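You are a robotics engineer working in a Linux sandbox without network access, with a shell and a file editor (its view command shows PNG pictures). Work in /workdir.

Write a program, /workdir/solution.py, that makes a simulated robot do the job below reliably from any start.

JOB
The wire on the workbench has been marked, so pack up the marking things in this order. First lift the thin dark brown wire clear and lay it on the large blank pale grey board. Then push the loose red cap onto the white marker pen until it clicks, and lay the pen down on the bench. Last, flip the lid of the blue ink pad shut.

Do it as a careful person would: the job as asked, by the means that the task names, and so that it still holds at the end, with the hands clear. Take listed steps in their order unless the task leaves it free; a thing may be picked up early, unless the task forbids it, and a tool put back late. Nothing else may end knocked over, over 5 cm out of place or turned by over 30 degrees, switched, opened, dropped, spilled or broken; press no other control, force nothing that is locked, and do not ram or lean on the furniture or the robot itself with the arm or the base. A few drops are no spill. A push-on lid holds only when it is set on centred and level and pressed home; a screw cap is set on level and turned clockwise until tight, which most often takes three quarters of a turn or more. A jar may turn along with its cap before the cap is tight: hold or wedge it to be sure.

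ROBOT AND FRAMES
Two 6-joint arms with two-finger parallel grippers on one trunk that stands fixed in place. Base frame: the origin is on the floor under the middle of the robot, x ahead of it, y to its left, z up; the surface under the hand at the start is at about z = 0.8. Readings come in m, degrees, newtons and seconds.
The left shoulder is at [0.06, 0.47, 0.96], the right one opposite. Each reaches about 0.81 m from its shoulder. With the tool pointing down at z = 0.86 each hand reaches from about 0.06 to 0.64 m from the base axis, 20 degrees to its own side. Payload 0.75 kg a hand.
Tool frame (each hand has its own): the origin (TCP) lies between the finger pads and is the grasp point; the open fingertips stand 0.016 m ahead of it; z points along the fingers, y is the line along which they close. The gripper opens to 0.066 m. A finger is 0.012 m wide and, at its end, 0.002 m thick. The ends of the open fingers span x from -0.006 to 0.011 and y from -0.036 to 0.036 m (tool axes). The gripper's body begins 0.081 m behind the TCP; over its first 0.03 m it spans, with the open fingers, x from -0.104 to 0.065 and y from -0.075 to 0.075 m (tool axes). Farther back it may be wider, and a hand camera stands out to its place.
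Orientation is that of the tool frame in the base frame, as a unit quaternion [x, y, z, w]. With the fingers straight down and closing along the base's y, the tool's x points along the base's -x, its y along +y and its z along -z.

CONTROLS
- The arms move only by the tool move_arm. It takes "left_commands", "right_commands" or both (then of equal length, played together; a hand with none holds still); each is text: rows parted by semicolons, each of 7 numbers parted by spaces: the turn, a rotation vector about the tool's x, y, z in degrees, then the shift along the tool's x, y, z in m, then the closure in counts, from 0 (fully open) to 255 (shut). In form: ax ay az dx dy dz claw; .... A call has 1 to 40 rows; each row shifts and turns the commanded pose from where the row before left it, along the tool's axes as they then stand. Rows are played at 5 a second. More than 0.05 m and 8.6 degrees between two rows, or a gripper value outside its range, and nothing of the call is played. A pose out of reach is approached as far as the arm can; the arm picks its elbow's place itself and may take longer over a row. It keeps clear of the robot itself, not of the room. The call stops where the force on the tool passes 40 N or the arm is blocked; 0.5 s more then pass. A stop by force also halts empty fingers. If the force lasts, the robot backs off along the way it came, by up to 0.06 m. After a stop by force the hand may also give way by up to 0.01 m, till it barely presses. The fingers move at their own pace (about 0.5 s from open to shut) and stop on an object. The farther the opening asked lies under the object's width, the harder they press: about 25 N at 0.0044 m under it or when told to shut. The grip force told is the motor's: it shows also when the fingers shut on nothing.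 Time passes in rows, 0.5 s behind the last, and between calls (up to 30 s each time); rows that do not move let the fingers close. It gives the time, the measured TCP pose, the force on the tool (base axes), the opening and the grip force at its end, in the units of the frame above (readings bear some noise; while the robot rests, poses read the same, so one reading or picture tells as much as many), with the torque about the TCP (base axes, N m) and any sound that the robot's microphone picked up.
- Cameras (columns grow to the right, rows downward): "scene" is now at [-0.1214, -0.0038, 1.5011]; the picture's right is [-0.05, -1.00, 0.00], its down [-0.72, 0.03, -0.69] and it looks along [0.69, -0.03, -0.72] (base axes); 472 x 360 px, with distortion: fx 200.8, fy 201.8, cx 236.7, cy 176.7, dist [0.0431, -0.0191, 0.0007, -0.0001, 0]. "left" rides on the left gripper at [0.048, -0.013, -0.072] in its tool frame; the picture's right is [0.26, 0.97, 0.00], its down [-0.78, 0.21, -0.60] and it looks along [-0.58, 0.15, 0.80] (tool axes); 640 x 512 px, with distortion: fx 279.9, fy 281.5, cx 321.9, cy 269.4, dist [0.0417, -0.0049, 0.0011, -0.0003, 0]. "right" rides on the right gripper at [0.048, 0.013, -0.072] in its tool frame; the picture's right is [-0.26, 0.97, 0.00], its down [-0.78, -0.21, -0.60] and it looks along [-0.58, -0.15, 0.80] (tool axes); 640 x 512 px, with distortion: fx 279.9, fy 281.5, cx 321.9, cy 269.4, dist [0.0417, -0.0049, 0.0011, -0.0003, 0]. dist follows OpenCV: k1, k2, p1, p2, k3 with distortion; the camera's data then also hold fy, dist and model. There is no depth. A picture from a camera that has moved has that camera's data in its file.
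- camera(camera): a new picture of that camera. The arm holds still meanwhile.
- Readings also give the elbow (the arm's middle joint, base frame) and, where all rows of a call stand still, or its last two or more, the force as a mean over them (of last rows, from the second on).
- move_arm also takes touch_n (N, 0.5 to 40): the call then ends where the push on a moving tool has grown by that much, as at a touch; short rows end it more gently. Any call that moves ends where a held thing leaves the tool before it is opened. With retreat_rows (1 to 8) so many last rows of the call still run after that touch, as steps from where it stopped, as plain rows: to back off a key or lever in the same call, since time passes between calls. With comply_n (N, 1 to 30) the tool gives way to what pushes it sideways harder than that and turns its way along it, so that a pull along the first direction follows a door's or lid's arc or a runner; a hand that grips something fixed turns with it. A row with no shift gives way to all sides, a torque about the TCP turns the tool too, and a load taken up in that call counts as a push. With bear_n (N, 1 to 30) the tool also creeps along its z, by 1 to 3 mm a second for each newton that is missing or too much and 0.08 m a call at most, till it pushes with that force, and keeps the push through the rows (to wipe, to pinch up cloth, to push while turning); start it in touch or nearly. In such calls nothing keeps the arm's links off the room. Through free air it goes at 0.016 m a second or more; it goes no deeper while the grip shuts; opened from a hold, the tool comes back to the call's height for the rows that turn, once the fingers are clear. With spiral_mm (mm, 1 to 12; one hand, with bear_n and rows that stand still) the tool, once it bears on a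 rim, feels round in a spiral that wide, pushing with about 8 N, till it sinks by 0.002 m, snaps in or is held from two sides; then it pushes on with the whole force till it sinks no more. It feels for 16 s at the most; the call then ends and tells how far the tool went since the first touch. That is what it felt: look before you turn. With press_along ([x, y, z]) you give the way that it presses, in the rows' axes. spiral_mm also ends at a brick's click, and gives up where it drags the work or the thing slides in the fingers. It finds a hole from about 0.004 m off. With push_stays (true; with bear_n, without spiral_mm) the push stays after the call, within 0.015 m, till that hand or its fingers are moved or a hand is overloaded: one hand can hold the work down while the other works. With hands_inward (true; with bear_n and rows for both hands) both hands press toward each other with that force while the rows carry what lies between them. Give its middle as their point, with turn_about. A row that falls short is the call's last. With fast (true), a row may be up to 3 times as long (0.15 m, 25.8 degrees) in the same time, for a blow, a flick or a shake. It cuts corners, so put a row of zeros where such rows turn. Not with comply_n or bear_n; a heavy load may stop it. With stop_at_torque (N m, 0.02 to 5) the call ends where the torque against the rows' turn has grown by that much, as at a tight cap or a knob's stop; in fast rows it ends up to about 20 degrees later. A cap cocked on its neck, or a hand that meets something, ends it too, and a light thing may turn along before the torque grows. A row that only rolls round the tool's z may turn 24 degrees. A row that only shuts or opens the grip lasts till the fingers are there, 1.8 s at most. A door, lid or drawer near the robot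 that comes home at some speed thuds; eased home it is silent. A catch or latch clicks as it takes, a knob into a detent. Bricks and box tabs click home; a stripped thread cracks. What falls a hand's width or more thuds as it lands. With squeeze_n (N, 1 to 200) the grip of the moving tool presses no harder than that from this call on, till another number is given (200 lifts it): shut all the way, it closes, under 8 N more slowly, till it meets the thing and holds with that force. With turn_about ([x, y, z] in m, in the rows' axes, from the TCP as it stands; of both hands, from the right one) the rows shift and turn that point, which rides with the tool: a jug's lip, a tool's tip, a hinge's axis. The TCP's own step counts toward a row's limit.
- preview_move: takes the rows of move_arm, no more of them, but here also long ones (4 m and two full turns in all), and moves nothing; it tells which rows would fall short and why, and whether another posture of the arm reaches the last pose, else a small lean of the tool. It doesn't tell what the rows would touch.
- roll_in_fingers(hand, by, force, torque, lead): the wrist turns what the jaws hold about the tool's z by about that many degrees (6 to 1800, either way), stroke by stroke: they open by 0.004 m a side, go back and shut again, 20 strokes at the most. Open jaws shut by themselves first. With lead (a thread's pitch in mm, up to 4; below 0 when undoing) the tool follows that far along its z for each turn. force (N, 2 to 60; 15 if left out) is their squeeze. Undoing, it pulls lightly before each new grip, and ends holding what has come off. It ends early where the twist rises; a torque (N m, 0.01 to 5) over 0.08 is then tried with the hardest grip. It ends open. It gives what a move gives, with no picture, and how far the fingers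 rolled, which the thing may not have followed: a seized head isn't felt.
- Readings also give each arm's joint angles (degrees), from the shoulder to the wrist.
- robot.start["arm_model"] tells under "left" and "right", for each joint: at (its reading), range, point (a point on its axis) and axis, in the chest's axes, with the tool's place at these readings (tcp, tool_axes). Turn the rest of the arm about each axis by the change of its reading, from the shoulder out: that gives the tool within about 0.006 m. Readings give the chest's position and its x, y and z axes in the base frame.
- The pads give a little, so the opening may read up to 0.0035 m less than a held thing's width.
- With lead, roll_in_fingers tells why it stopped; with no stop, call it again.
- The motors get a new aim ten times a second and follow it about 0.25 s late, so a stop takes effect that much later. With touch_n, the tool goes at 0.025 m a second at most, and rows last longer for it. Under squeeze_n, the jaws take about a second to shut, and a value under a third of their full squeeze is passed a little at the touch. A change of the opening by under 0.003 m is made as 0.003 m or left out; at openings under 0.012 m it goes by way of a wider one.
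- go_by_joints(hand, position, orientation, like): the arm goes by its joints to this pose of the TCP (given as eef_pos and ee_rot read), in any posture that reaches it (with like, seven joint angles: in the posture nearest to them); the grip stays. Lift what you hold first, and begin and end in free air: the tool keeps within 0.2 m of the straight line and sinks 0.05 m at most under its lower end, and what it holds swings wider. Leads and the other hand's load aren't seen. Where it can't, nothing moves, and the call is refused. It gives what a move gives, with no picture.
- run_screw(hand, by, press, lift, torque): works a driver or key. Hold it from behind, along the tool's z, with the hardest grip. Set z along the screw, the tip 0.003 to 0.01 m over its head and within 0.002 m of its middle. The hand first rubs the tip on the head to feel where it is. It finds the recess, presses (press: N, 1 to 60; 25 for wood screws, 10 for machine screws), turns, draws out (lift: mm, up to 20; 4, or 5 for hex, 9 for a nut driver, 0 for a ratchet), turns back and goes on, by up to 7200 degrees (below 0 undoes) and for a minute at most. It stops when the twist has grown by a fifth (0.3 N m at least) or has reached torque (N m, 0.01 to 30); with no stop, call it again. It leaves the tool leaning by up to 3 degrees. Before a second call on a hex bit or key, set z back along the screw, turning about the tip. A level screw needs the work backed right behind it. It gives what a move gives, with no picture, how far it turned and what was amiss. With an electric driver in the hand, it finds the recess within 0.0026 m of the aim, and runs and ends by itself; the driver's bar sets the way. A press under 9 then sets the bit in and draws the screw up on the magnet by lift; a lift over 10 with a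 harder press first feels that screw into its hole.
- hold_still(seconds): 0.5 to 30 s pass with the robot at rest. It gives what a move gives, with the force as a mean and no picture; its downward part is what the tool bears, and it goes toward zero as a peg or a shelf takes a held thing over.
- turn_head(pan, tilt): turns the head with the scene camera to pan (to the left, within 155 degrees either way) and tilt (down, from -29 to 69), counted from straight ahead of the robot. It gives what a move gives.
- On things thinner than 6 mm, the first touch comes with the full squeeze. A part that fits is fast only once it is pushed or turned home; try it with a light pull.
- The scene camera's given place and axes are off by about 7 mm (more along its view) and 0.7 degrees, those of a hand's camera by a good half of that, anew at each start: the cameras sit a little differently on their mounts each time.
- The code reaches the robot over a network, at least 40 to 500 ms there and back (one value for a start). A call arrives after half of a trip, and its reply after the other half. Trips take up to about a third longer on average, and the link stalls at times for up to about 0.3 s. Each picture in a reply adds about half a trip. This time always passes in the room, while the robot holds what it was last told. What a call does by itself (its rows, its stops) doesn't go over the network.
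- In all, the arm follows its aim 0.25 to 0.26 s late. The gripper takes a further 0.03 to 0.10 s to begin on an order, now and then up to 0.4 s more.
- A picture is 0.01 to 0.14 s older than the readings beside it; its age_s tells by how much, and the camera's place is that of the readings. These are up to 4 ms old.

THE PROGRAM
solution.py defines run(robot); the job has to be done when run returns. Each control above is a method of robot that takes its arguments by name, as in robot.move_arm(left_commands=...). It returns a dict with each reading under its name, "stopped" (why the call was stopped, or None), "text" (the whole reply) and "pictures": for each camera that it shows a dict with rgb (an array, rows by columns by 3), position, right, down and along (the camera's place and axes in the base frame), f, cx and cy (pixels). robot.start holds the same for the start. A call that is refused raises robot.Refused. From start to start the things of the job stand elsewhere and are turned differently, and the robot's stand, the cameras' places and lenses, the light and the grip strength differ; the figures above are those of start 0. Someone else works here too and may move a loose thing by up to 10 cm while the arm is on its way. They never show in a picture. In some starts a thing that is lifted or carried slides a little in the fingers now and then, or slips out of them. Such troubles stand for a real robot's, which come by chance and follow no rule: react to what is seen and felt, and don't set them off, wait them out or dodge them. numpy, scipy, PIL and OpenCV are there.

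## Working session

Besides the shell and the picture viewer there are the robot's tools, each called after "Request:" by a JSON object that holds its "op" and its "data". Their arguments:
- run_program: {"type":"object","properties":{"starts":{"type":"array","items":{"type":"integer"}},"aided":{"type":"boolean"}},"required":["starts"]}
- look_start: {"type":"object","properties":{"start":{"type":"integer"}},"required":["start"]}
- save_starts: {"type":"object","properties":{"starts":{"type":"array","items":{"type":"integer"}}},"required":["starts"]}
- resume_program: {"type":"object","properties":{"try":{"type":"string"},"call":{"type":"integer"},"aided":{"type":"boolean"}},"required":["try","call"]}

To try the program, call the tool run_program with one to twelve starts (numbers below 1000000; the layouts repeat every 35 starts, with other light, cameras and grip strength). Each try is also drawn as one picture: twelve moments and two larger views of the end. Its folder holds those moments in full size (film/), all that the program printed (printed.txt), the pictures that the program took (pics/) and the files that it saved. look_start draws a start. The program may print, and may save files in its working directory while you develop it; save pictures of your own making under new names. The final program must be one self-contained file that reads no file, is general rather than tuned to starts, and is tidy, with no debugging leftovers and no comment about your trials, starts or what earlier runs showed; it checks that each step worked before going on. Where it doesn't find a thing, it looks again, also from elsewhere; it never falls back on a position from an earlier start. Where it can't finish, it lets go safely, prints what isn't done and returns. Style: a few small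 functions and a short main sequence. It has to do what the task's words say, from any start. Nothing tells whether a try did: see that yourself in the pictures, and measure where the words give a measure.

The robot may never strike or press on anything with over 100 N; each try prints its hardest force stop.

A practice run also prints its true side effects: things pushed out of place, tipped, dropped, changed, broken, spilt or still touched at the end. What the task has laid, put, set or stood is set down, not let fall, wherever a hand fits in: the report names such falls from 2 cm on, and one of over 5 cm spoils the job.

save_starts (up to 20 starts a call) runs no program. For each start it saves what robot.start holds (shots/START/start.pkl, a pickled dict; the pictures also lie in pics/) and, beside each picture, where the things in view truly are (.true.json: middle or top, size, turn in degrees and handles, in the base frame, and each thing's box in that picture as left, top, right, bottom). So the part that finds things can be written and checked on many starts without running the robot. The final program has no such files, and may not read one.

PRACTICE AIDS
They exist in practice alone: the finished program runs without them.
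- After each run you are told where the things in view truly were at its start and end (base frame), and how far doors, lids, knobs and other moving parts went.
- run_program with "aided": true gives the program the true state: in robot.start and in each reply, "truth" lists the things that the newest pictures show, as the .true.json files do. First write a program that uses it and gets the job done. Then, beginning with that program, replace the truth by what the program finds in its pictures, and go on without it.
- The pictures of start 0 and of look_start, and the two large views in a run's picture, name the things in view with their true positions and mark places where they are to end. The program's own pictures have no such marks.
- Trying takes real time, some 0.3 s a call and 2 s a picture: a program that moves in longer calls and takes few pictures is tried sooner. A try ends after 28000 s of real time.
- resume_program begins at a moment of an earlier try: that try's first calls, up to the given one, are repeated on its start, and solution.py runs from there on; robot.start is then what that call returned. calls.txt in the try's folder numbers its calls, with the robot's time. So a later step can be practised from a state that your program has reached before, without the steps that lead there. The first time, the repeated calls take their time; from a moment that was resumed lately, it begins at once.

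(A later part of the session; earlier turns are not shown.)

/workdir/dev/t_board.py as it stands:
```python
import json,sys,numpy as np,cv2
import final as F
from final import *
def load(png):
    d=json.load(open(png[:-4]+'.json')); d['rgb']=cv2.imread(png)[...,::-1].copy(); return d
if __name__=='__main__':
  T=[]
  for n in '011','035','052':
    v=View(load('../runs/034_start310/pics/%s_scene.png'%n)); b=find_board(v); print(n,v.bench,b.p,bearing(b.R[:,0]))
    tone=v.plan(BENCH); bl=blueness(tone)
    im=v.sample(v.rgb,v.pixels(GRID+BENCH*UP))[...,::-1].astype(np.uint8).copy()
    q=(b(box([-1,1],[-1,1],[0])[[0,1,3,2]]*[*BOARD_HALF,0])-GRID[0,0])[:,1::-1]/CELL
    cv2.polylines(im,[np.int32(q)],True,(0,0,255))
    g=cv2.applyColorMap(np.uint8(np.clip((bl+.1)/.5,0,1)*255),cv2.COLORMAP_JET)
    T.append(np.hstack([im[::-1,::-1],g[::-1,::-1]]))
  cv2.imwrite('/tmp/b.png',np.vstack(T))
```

View /tmp/ends.png

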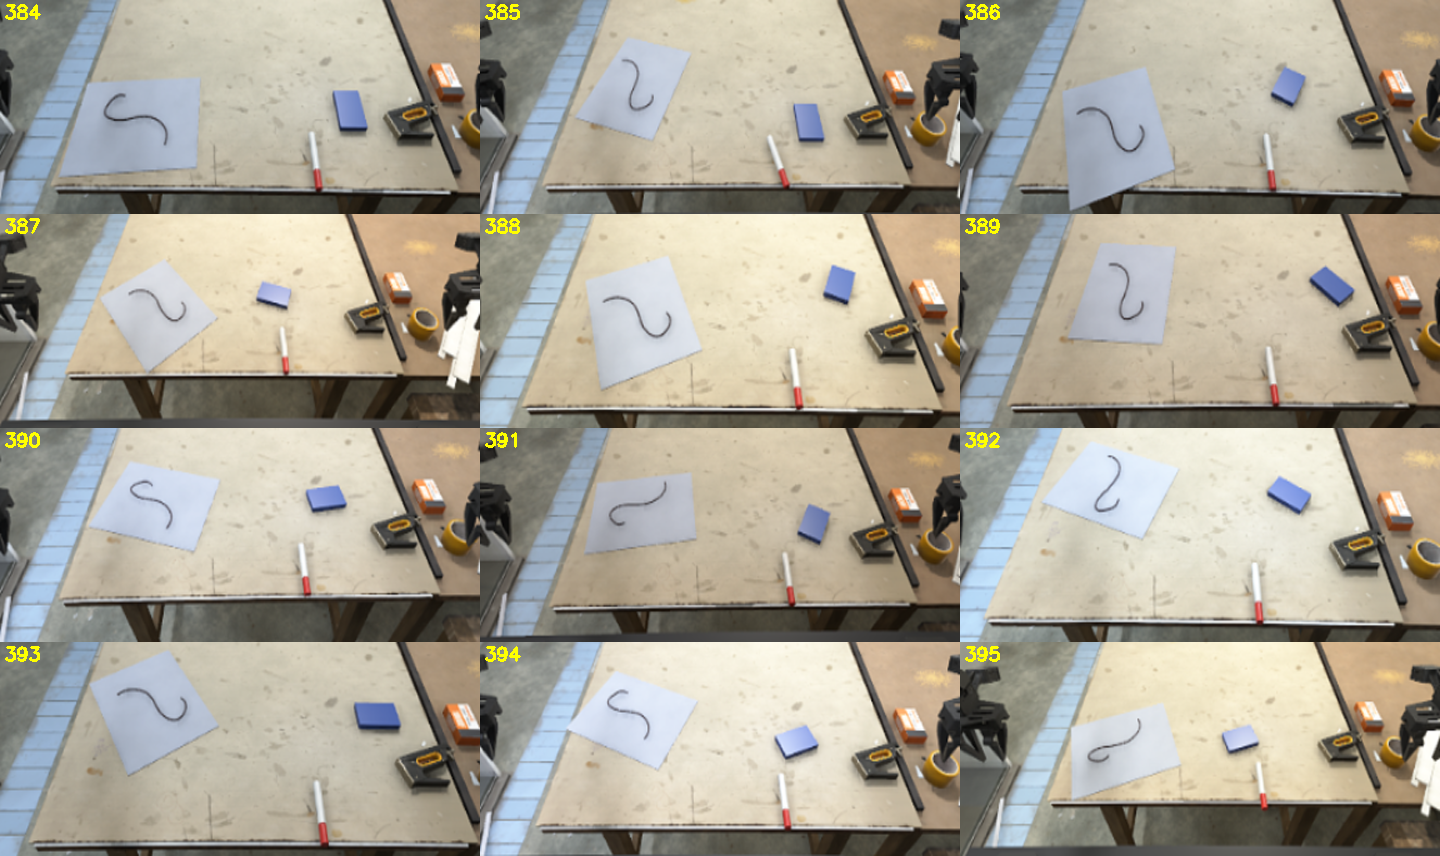

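```bash
cd /workdir; wc -l solution.py src/*.py; cat src/g_cap.py
```

```text
  1412 solution.py
   109 src/a_core.py
   242 src/b_vision.py
   259 src/c_find.py
   173 src/d_hand.py
   145 src/e_take.py
    95 src/f_wire.py
   314 src/g_cap.py
   103 src/h_lid.py
  2852 total


# ---------------------------------------------------------------- the cap and the pen

WAITING = {"left": Pose(np.array([0.42, 0.12, 0.89]), attitude(-45, 15)),
           "right": Pose(np.array([0.33, -0.28, 0.96]), attitude(180))}
CLEARING = np.array([0.36, -0.03, BENCH])
PEN_LINE = box([0], [0], np.linspace(-0.061, 0.074, 12))
WIDE, NARROW = 0.036, 0.009


def rolled(pose):
    """The pose at all its turns round its own z."""
    return [pose * Pose(np.zeros(3), turn(UP, degrees)) for degrees in range(0, 360, 15)]


def plan_setting_up(hand, held):
    """The tool's pose that stands the cap on its mouth or, if it can't, lays it so that it can be taken slantwise."""
    options = []
    for place in CLEARING + box([0], [0, 0.05, 0.1], [0]):
        inward = bearing(SHOULDER[hand.side] - place)
        rests = [(2, Pose(place + CAP_RADIUS * UP, swing(UP, heading(inward + d)))) for d in (-55, 55)]
        for detour, rest in [(0, Pose(place + CAP_HALF * UP, np.eye(3)))] + rests:
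            for tool in (pose * held.inverse() for pose in rolled(rest)):
                cost = hardship(hand.side, tool, 0.04, hand.rig.obstacles) + 20 * tool.R[2, 1] ** 2
                options.append((cost + detour + 5 * place[1], tool))
    dbg('set_up', held, *min(options, key=first), np.round(joints(hand.side, min(options, key=first)[1])[0]))
    return min(options, key=first)[1]


def take_cap(hand):
    """Take the standing cap near its closed end and note how it lies in the fingers."""
    def spot(view):
        nonlocal cap
        cap = find_cap(view)
        if cap is None:
            return None
        if stands(cap):
            return easiest(hand, cap(0.006 * UP), bearing(cap.p - SHOULDER[hand.side]), 0.04, lean=15, play=200)[1]
        return easiest(hand, cap(0.013 * UP) * [1, 1, 0] + (BENCH + FINGERTIP) * UP, bearing(-cap.z), 0.04, lean=60)[1]

    cap = None
    for _ in range(5):
        grasp = home_in(hand, spot, "cap")
        if stands(cap):
            hand.go(grasp, pace=0.012, tries=4, within=0.001)
            hand.take("cap")
            hand.held = hand.pose.inverse() * cap
            hand.go(hand.pose.moved(0.06 * UP))
            return
        pick_up(hand, grasp, 0.04, "cap")
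        middle = hand.pose(TO_PAD.p) * [1, 1, 0] + (BENCH + CAP_RADIUS) * UP - 0.013 * cap.z
        put_down(hand, plan_setting_up(hand, hand.pose.inverse() * Pose(middle, cap.R)))
    raise Failed("the cap doesn't stay standing")


def take_pen(hand, thing):
    """Take the pen by its middle, nib ahead, and note how it lies in the fingers."""
    def spot(view):
        nonlocal pen
        pen = find_pen(view, thing, pen.z if pen else heading(180))
        if pen is None:
            return None
        dbg('pen', pen, '@marker pen')
        return easiest(hand, pen.p * [1, 1, 0] + (BENCH + FINGERTIP) * UP, bearing(pen.z), 0.04)[1]

    pen = None
    pick_up(hand, home_in(hand, spot, "pen"), 0.04, "pen")
    hand.held = Pose(np.array([0.003, 0, 0.007]), hand.pose.R.T @ pen.R)
    hand.rig.pen_place = hand.rig.pen_place or pen
    lift(hand, pen(PEN_LINE), 0.1)


def feel(hand, thing):
    """Look how the held thing lies in the fingers now; it may have slid or swung."""
    view = hand.look()
    held = Pose(hand.held.p * [1, 0, 1], swing(hand.held.z, hand.held.z * [1, 0, 1]) @ hand.held.R)
    score, pose = best_fit(view, thing, [hand.pose * held], slack=(0.005, 5.0))
    if score < 0.75:
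        guesses = [held.moved(slide * held.z + [x, 0, z]) for slide in (-0.016, -0.008, 0, 0.008, 0.016)
                   for x, z in ((0, 0), (0.005, 0), (-0.005, 0), (0, 0.005), (0, -0.005))]
        guesses += [Pose(np.zeros(3), turn([0, 1, 0], degrees)) * held for degrees in (-45, -30, -15, 15, 30, 45)]
        score, pose = best_fit(view, thing, [hand.pose * guess for guess in guesses], slack=(0.005, 5.0))
    dbg('feel', hand.side, score, hand.held, hand.pose.inverse() * pose)
    hand.held = hand.pose.inverse() * pose


def follow_slide(hand, thing, view):
    """Note a small slide of the held thing, in a view that may be too poor to find it afresh."""
    steps = np.arange(-0.012, 0.0121, 0.0005)
    pose, shifts = hand.pose * hand.held, box(steps, [0], steps) @ hand.pose.R.T
    score = evidence(view, thing, pose, shifts, 2) - 0.25 * np.tanh(norm(shifts) / 0.003)
    pose = pose.moved(shifts[score.argmax()])
    motion, _ = fit([(view, thing, pose)], hand.pose, ([0.001, 0.0003, 0.001], [0.3, 1.0, 0.3]), (3, 2, 2))
    dbg('slide', hand.side, score.max(), (1000 * hand.pose.R.T @ shifts[score.argmax()]).round(1), hand.pose.inverse() * motion * pose)
    hand.held = hand.pose.inverse() * motion * pose


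def guess_skew(views, cap, pen, skew, span):
    """The skew, within span of the given one, at which most edges in the two views suit pen and cap."""
    for half, count, reach, doubt in (span, 27 if span == WIDE else 13, 3, 0.2), (0.003, 9, 2, 0.0):
        shifts = box(*[np.linspace(-half, half, count)] * 3)
        score = (evidence(views[0], HELD_PEN, skew * pen, shifts, reach)
                 + evidence(views[1], CAP, skew.inverse() * cap, -shifts @ skew.R, reach))
        skew = skew.moved(shifts[np.argmax(score - doubt * (norm(shifts) / half) ** 2)])
    return skew


def sight(rig, span):
    """Learn the skew between the arms' readings from how each hand's camera sees what the other hand holds.

    span is how far off the skew may be. Tells whether the things were seen.
    """
    def fitted(skew):
        views[1].pose = skew * right.pose * right.mount
        seen, nib = [(views[0], HELD_PEN, skew * pen), (views[1], CAP, cap)], skew * pen.moved(PEN_NIB * pen.z)
        motion, shares = fit(seen, nib, (span / 3, 3.0), (10, 10, 8) * (span == WIDE) + (6, 4, 3, 3, 2, 2))
        dbg('fitted', np.round(shares, 2))
        return sum(shares), motion * skew

    left, right = rig.left, rig.right
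    views = [left.look(), right.look()]
    if gauge(rig)[2] > 0.016:
        follow_slide(left, CAP, views[0])
        follow_slide(right, PEN, views[1])
    cap, pen = left.pose * left.held, right.pose * right.held
    views[0].hidden, views[1].hidden = views[0].silhouette(CAP, cap), views[1].silhouette(PEN, pen)
    share, skew = max(map(fitted, [rig.skew, guess_skew(views, cap, pen, rig.skew, span)]), key=first)
    dbg('expect', gauge_text(rig))
    if share > 0.55:
        rig.skew = skew
    dbg('sight', share, gauge_text(rig), keep_views(rig, views, skew))
    return share > 0.55


def plan_meeting(rig):
    """Easy, low poses of the right and the left tool at which the cap sits on the pen."""
    def costs(hand, seat):
        for tool in (pose * hand.held.inverse() for pose in rolled(seat)):
            if strain(hand.side, tool) < 1:
                yield hardship(hand.side, tool, 0.018, obstacles) + joints(hand.side, tool)[1], tool

    options, obstacles = [], rig.obstacles
    for place in box([0.38, 0.43], [-0.03, 0.03], [0.93, 0.97]):
        for axis in [turn(heading(d), tilt) @ UP for d in range(120, 241, 30) for tilt in (10, 30)]:
            pen = Pose(place, swing(UP, axis))
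            rights = sorted(costs(rig.right, pen), key=first)[:2]
            lefts = list(costs(rig.left, pen * SEATED)) if rights else []
            options += [(a + b + 0.5 * (right.R[:, 1] @ left.R[:, 1]) ** 2 + place @ [-1, 0, 2], right, left)
                        for a, right in rights for b, left in lefts]
    for _, right, left in sorted(options, key=first):
        if min(clearance(right, 0.018, left(skin(0.018))), clearance(left, 0.018, right(skin(0.018)))) > 0.01:
            dbg('meeting', _, right, left, np.round(joints('right', right)[0]), np.round(joints('left', left)[0]))
            return right, left
    raise Failed("the hands can't bring cap and pen together")


def gauge(rig):
    """By the readings: the pen, the way from the cap's mouth to the pen's axis, and the gap from nib to mouth."""
    pen = rig.skew * rig.right.pose * rig.right.held
    mouth = pen.inverse()((rig.left.pose * rig.left.held)(-CAP_HALF * UP))
    return pen, -pen.R[:, :2] @ mouth[:2], mouth[2] - PEN_NIB


def swung(hand, shift):
    """The tool's pose when its wrist alone moves the held thing sideways by that much."""
    wrist, thing = hand.pose(-WRIST * UP), (hand.pose * hand.held)(-CAP_HALF * UP)
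    R = swing(thing - wrist, thing + shift - wrist)
    return Pose(wrist + R @ (hand.pose.p - wrist), R @ hand.pose.R)


def steer(rig, goal):
    """Close the gap to that goal. The shoulder has much play, so the wrist alone keeps the cap in line."""
    for _ in range(8):
        pen, aside, gap = gauge(rig)
        dbg('steer', gauge_text(rig))
        if norm(aside) < 0.0008 and gap < goal + 0.002:
            break
        ahead = np.clip(gap - goal - 0.001, 0, 0.007) * (norm(aside) < 0.003 or gap > 0.012)
        rig.left.go(swung(rig.left, 0.7 * aside).moved(-ahead * pen.z))


def line_up(rig):
    """Bring the cap's mouth right over the nib, by sight. Tells whether it is there."""
    hand = rig.left
    for _ in range(12):
        (pen, aside, gap), cap = gauge(rig), hand.pose * hand.held
        if norm(aside) > 0.005 or angle(cap.z, pen.z) > 4 or gap > 0.035:
            goal = Pose(pen((PEN_NIB + CAP_HALF) * UP), swing(cap.z, pen.z) @ cap.R) * hand.held.inverse()
            hand.follow([hand.pose.moved(max(0.035 - gap, 0) * pen.z),
                         goal.moved(0.05 * pen.z), goal.moved(0.024 * pen.z)], pace=0.012)
        elif gap > 0.012 or gap > 0.002 and norm(aside) > 0.0025:
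            steer(rig, 0.008)
        elif gap > 0.002 or norm(aside) > 0.002:
            steer(rig, -0.003)
        else:
            return True
        if not sight(rig, WIDE if norm(aside) > 0.008 or gap > 0.04 else NARROW):
            break
    return False


def slide_on(rig):
    """Slide the cap on from the nib. Tells whether it has passed the rim of the pen's neck."""
    steer(rig, -0.004)
    for _ in range(4):
        pen, aside, gap = gauge(rig)
        dbg('slide_on', gauge_text(rig))
        if gap < -0.012:
            return True
        rig.left.go(swung(rig.left, 0.7 * aside).moved(-0.005 * pen.z), pace=0.003)
    return gauge(rig)[2] < -0.012


def push_home(rig):
    """Push the cap on harder and harder, keeping it in line as the arms give. Tells whether it has clicked."""
    for force in 8, 12, 12, 16, 16:
        pen, aside, _ = gauge(rig)
        rig.left.go(swung(rig.left, aside))
        rig.left.press(-pen.z, force, 8)
        dbg('push', force, round(1000 * gauge(rig)[2], 1), rig.heard)
        if "snap" in rig.heard or "click" in rig.heard:
            return True
    return False


def take_both(rig):
    """Take cap and pen, as far as they aren't in hand, and look how they lie in the fingers."""
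    left, right = rig.left, rig.right
    for hand in left, right:
        if hand.load:
            hand.travel(WAITING[hand.side])
    if not left.load:
        take_cap(left)
        left.go(Pose(WAITING["left"].p, left.pose.R))
    if not right.load:
        take_pen(right, PEN)
    feel(left, CAP)
    feel(right, PEN)


def bring_together(rig):
    """Hold the cap before the nib, at one place after another. Tells whether the cameras have seen the two there."""
    left, right = rig.left, rig.right
    pen_tool, cap_tool = plan_meeting(rig)
    pen, rig.skew = pen_tool * right.held, IDENTITY
    left.rise(HIGH + 0.02)
    right.travel(pen_tool.moved(0.03 * UP))
    right.go(pen_tool)
    left.travel(cap_tool.moved(0.1 * pen.z))
    for aside in 0.0, *(0.022 * pen.R @ heading(d) for d in (0, 120, 240)):
        left.go(cap_tool.moved(0.07 * pen.z + aside), tries=2, within=0.008)
        if sight(rig, WIDE):
            return True
    return False


def cap_pen(rig):
    """Push the cap onto the pen. Tells whether it has clicked."""
    take_both(rig)
    seen, rig.heard = bring_together(rig), ""
    for _ in range(5):
        lined_up = seen and line_up(rig)
        clicked = lined_up and slide_on(rig) and push_home(rig)
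        if clicked:
            rig.left.let_go(0.045)
        rig.left.go(rig.left.pose.moved(0.06 * gauge(rig)[0].z), pace=0.008)
        if clicked or not lined_up:
            break
        seen = sight(rig, WIDE)
    return clicked


def plan_resting(hand):
    """The capped pen's pose about where it lay, off the bench's edge and the ink pad, and the tool's pose for that."""
    options, start, pad, obstacles = [], hand.rig.pen_place, hand.rig.pad, hand.rig.obstacles
    for x, y, degrees in box(np.arange(-0.005, 0.03, 0.005), np.arange(-0.03, 0.035, 0.005), [-15, 0, 15]):
        if np.hypot(x, y) < 0.031:
            axis = heading(bearing(start.z) + degrees)
            pen = Pose(np.r_[start.p[:2] + [x, y], BENCH + PEN_RADIUS], swing(UP, axis))
            axes = swing(attitude(bearing(axis)) @ hand.held.z, axis) @ attitude(bearing(axis))
            tool = Pose(pen.p - axes @ hand.held.p, axes)
            cost = 4 * cramp(pad_gap(pad, pen(PEN_LINE)), 0.04) + cramp(clearance(tool, 0.04, obstacles), 0.015)
            options.append((cost + (x / 0.03 - 0.9) ** 2 + (y / 0.03) ** 2 + (degrees / 25) ** 2, pen, tool))
    return min(options, key=first)[1:]


def lay_pen(rig):
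    """Lay the capped pen down. Tells whether it lies where it should, with the cap still on."""
    def spot(view):
        return find_pen(view, CAPPED_PEN, pen.z)

    hand = rig.right
    if not hand.load:
        take_pen(hand, CAPPED_PEN)
    overview(rig)
    feel(hand, CAPPED_PEN)
    pen, tool = plan_resting(hand)
    dbg('resting', pen, tool, sidestep(rig, pen(PEN_LINE)))
    put_down(hand, tool, sidestep(rig, pen(PEN_LINE)))
    view = hand.look()
    lying = spot(view)
    if lying and is_close(view, lying):
        rig.capped = is_capped(view, lying)
    else:
        lying = search(hand, spot, "pen")
    dbg('laid pen', pen, lying, rig.capped, '@marker pen')
    return rig.capped and norm((lying.p - rig.pen_place.p)[:2]) < 0.045


def pack_pen(rig):
    """Cap the pen and lay it down. Tells whether both are done."""
    rig.capped = rig.capped or cap_pen(rig)
    return rig.capped and lay_pen(rig)
```

```bash
cd /workdir; ls; ls dev; ls -d tries/* 2>/dev/null | tail -15; cat dev/ends.py; cat dev/t_marg.py
```

```text
dev
old
pics
runs
shots
solution.py
src
start0
__pycache__
allspots.py
boardset.py
build.py
cand_058.py
data.py
ends.py
exp.py
extra.txt
extremes.py
fallback_017.py
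fallback_034.py
fallback_044.py
fallback_047.py
faults.txt
faulty.py
final.py
fing.py
full.py
jam.py
jam_case.py
lib.py
lidexp.py
lidonly.py
m.png
m2.png
main.py
mkstate.py
mont.py
pnp0.py
replay.py
spy.py
st51.pkl
summ.py
t_117.py
t_323.py
t_323b.py
t_allsight.py
t_back.py
t_board.py
t_board2.py
t_board3.py
t_clear.py
t_col.py
t_cp.py
t_deck.py
t_dims.py
t_end.py
t_end2.py
t_felt.py
t_felt2.py
t_find.py
t_fing2.py
t_fing3.py
t_gap.py
t_head.py
t_hp.py
t_jit.py
t_lay.py
t_lay2.py
t_lying.py
t_marg.py
t_near.py
t_pad.py
t_pad2.py
t_padmask.py
t_pen2.py
t_pert.py
t_plan.py
t_r2.py
t_s2.py
t_sat.py
t_seq.py
t_show.py
t_shut.py
t_sight.py
t_skew.py
t_stroke.py
t_stuck.py
t_touch.py
t_w2.py
t_w3.py
t_whole.py
t_wire.py
viz.py
import sys,glob,cv2,numpy as np
T=[]
for r in sorted(glob.glob('/workdir/runs/'+sys.argv[1]+'_*')):
    im=cv2.imread(sorted(glob.glob(r+'/film/*.png'))[-1]); h,w=im.shape[:2]
    c=cv2.resize(im[int(.33*h):int(.68*h),int(.2*w):int(.8*w)],(480,214),interpolation=cv2.INTER_CUBIC)
    cv2.putText(c,r.split('start')[1],(4,18),0,.6,(0,255,255),2); T.append(c)
while len(T)%3: T.append(T[0]*0)
cv2.imwrite('/tmp/ends.png',np.vstack([np.hstack(T[i:i+3]) for i in range(0,len(T),3)]))
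from t_board import *
import final as N, glob, sys
from multiprocessing import Pool
cv2.setNumThreads(1)
def job(r):
    sc=sorted(glob.glob(r+'/pics/*_scene.png'))
    v=N.View(load(sc[-1])); _,b=N.find_board(v); w=N.find_wire(v,b)
    w0=N.find_wire(N.View(load(sc[1])))
    ax=lambda w: N.bearing(N.spread(w)[1])
    return '%s:%s/%s/%d'%(r.split('start')[1],None if w is None else round(1000*N.margin(b,w).min()),None if w is None or w0 is None else round((ax(w)-ax(w0)+90)%180-90),len(sc))
if __name__=='__main__':
    print('start:margin/turn/scenepics',*Pool(2).map(job,sorted(sum([glob.glob('../runs/'+a+'_*') for a in sys.argv[1:]],[]))))
```

```bash
cd /workdir; ls runs | tail -14; ls runs/058*start395; ls runs/058*start395/film; cat runs/058*start395/printed.txt | head; tail -5 runs/058*start395/calls.txt
```

```text
056_start374
057_start348
058_start384
058_start385
058_start386
058_start387
058_start388
058_start389
058_start390
058_start391
058_start392
058_start393
058_start394
058_start395
calls.txt
film
film.png
pics
printed.txt
solution.py
00_0s.png
01_14s.png
02_34s.png
03_55s.png
04_65s.png
05_80s.png
06_95s.png
07_115s.png
08_138s.png
09_164s.png
10_187s.png
11_218s.png
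164 211.7 s move_arm
165 213.3 s move_arm
166 214.6 s move_arm
167 214.6 s camera
168 217.8 s go_by_joints
```

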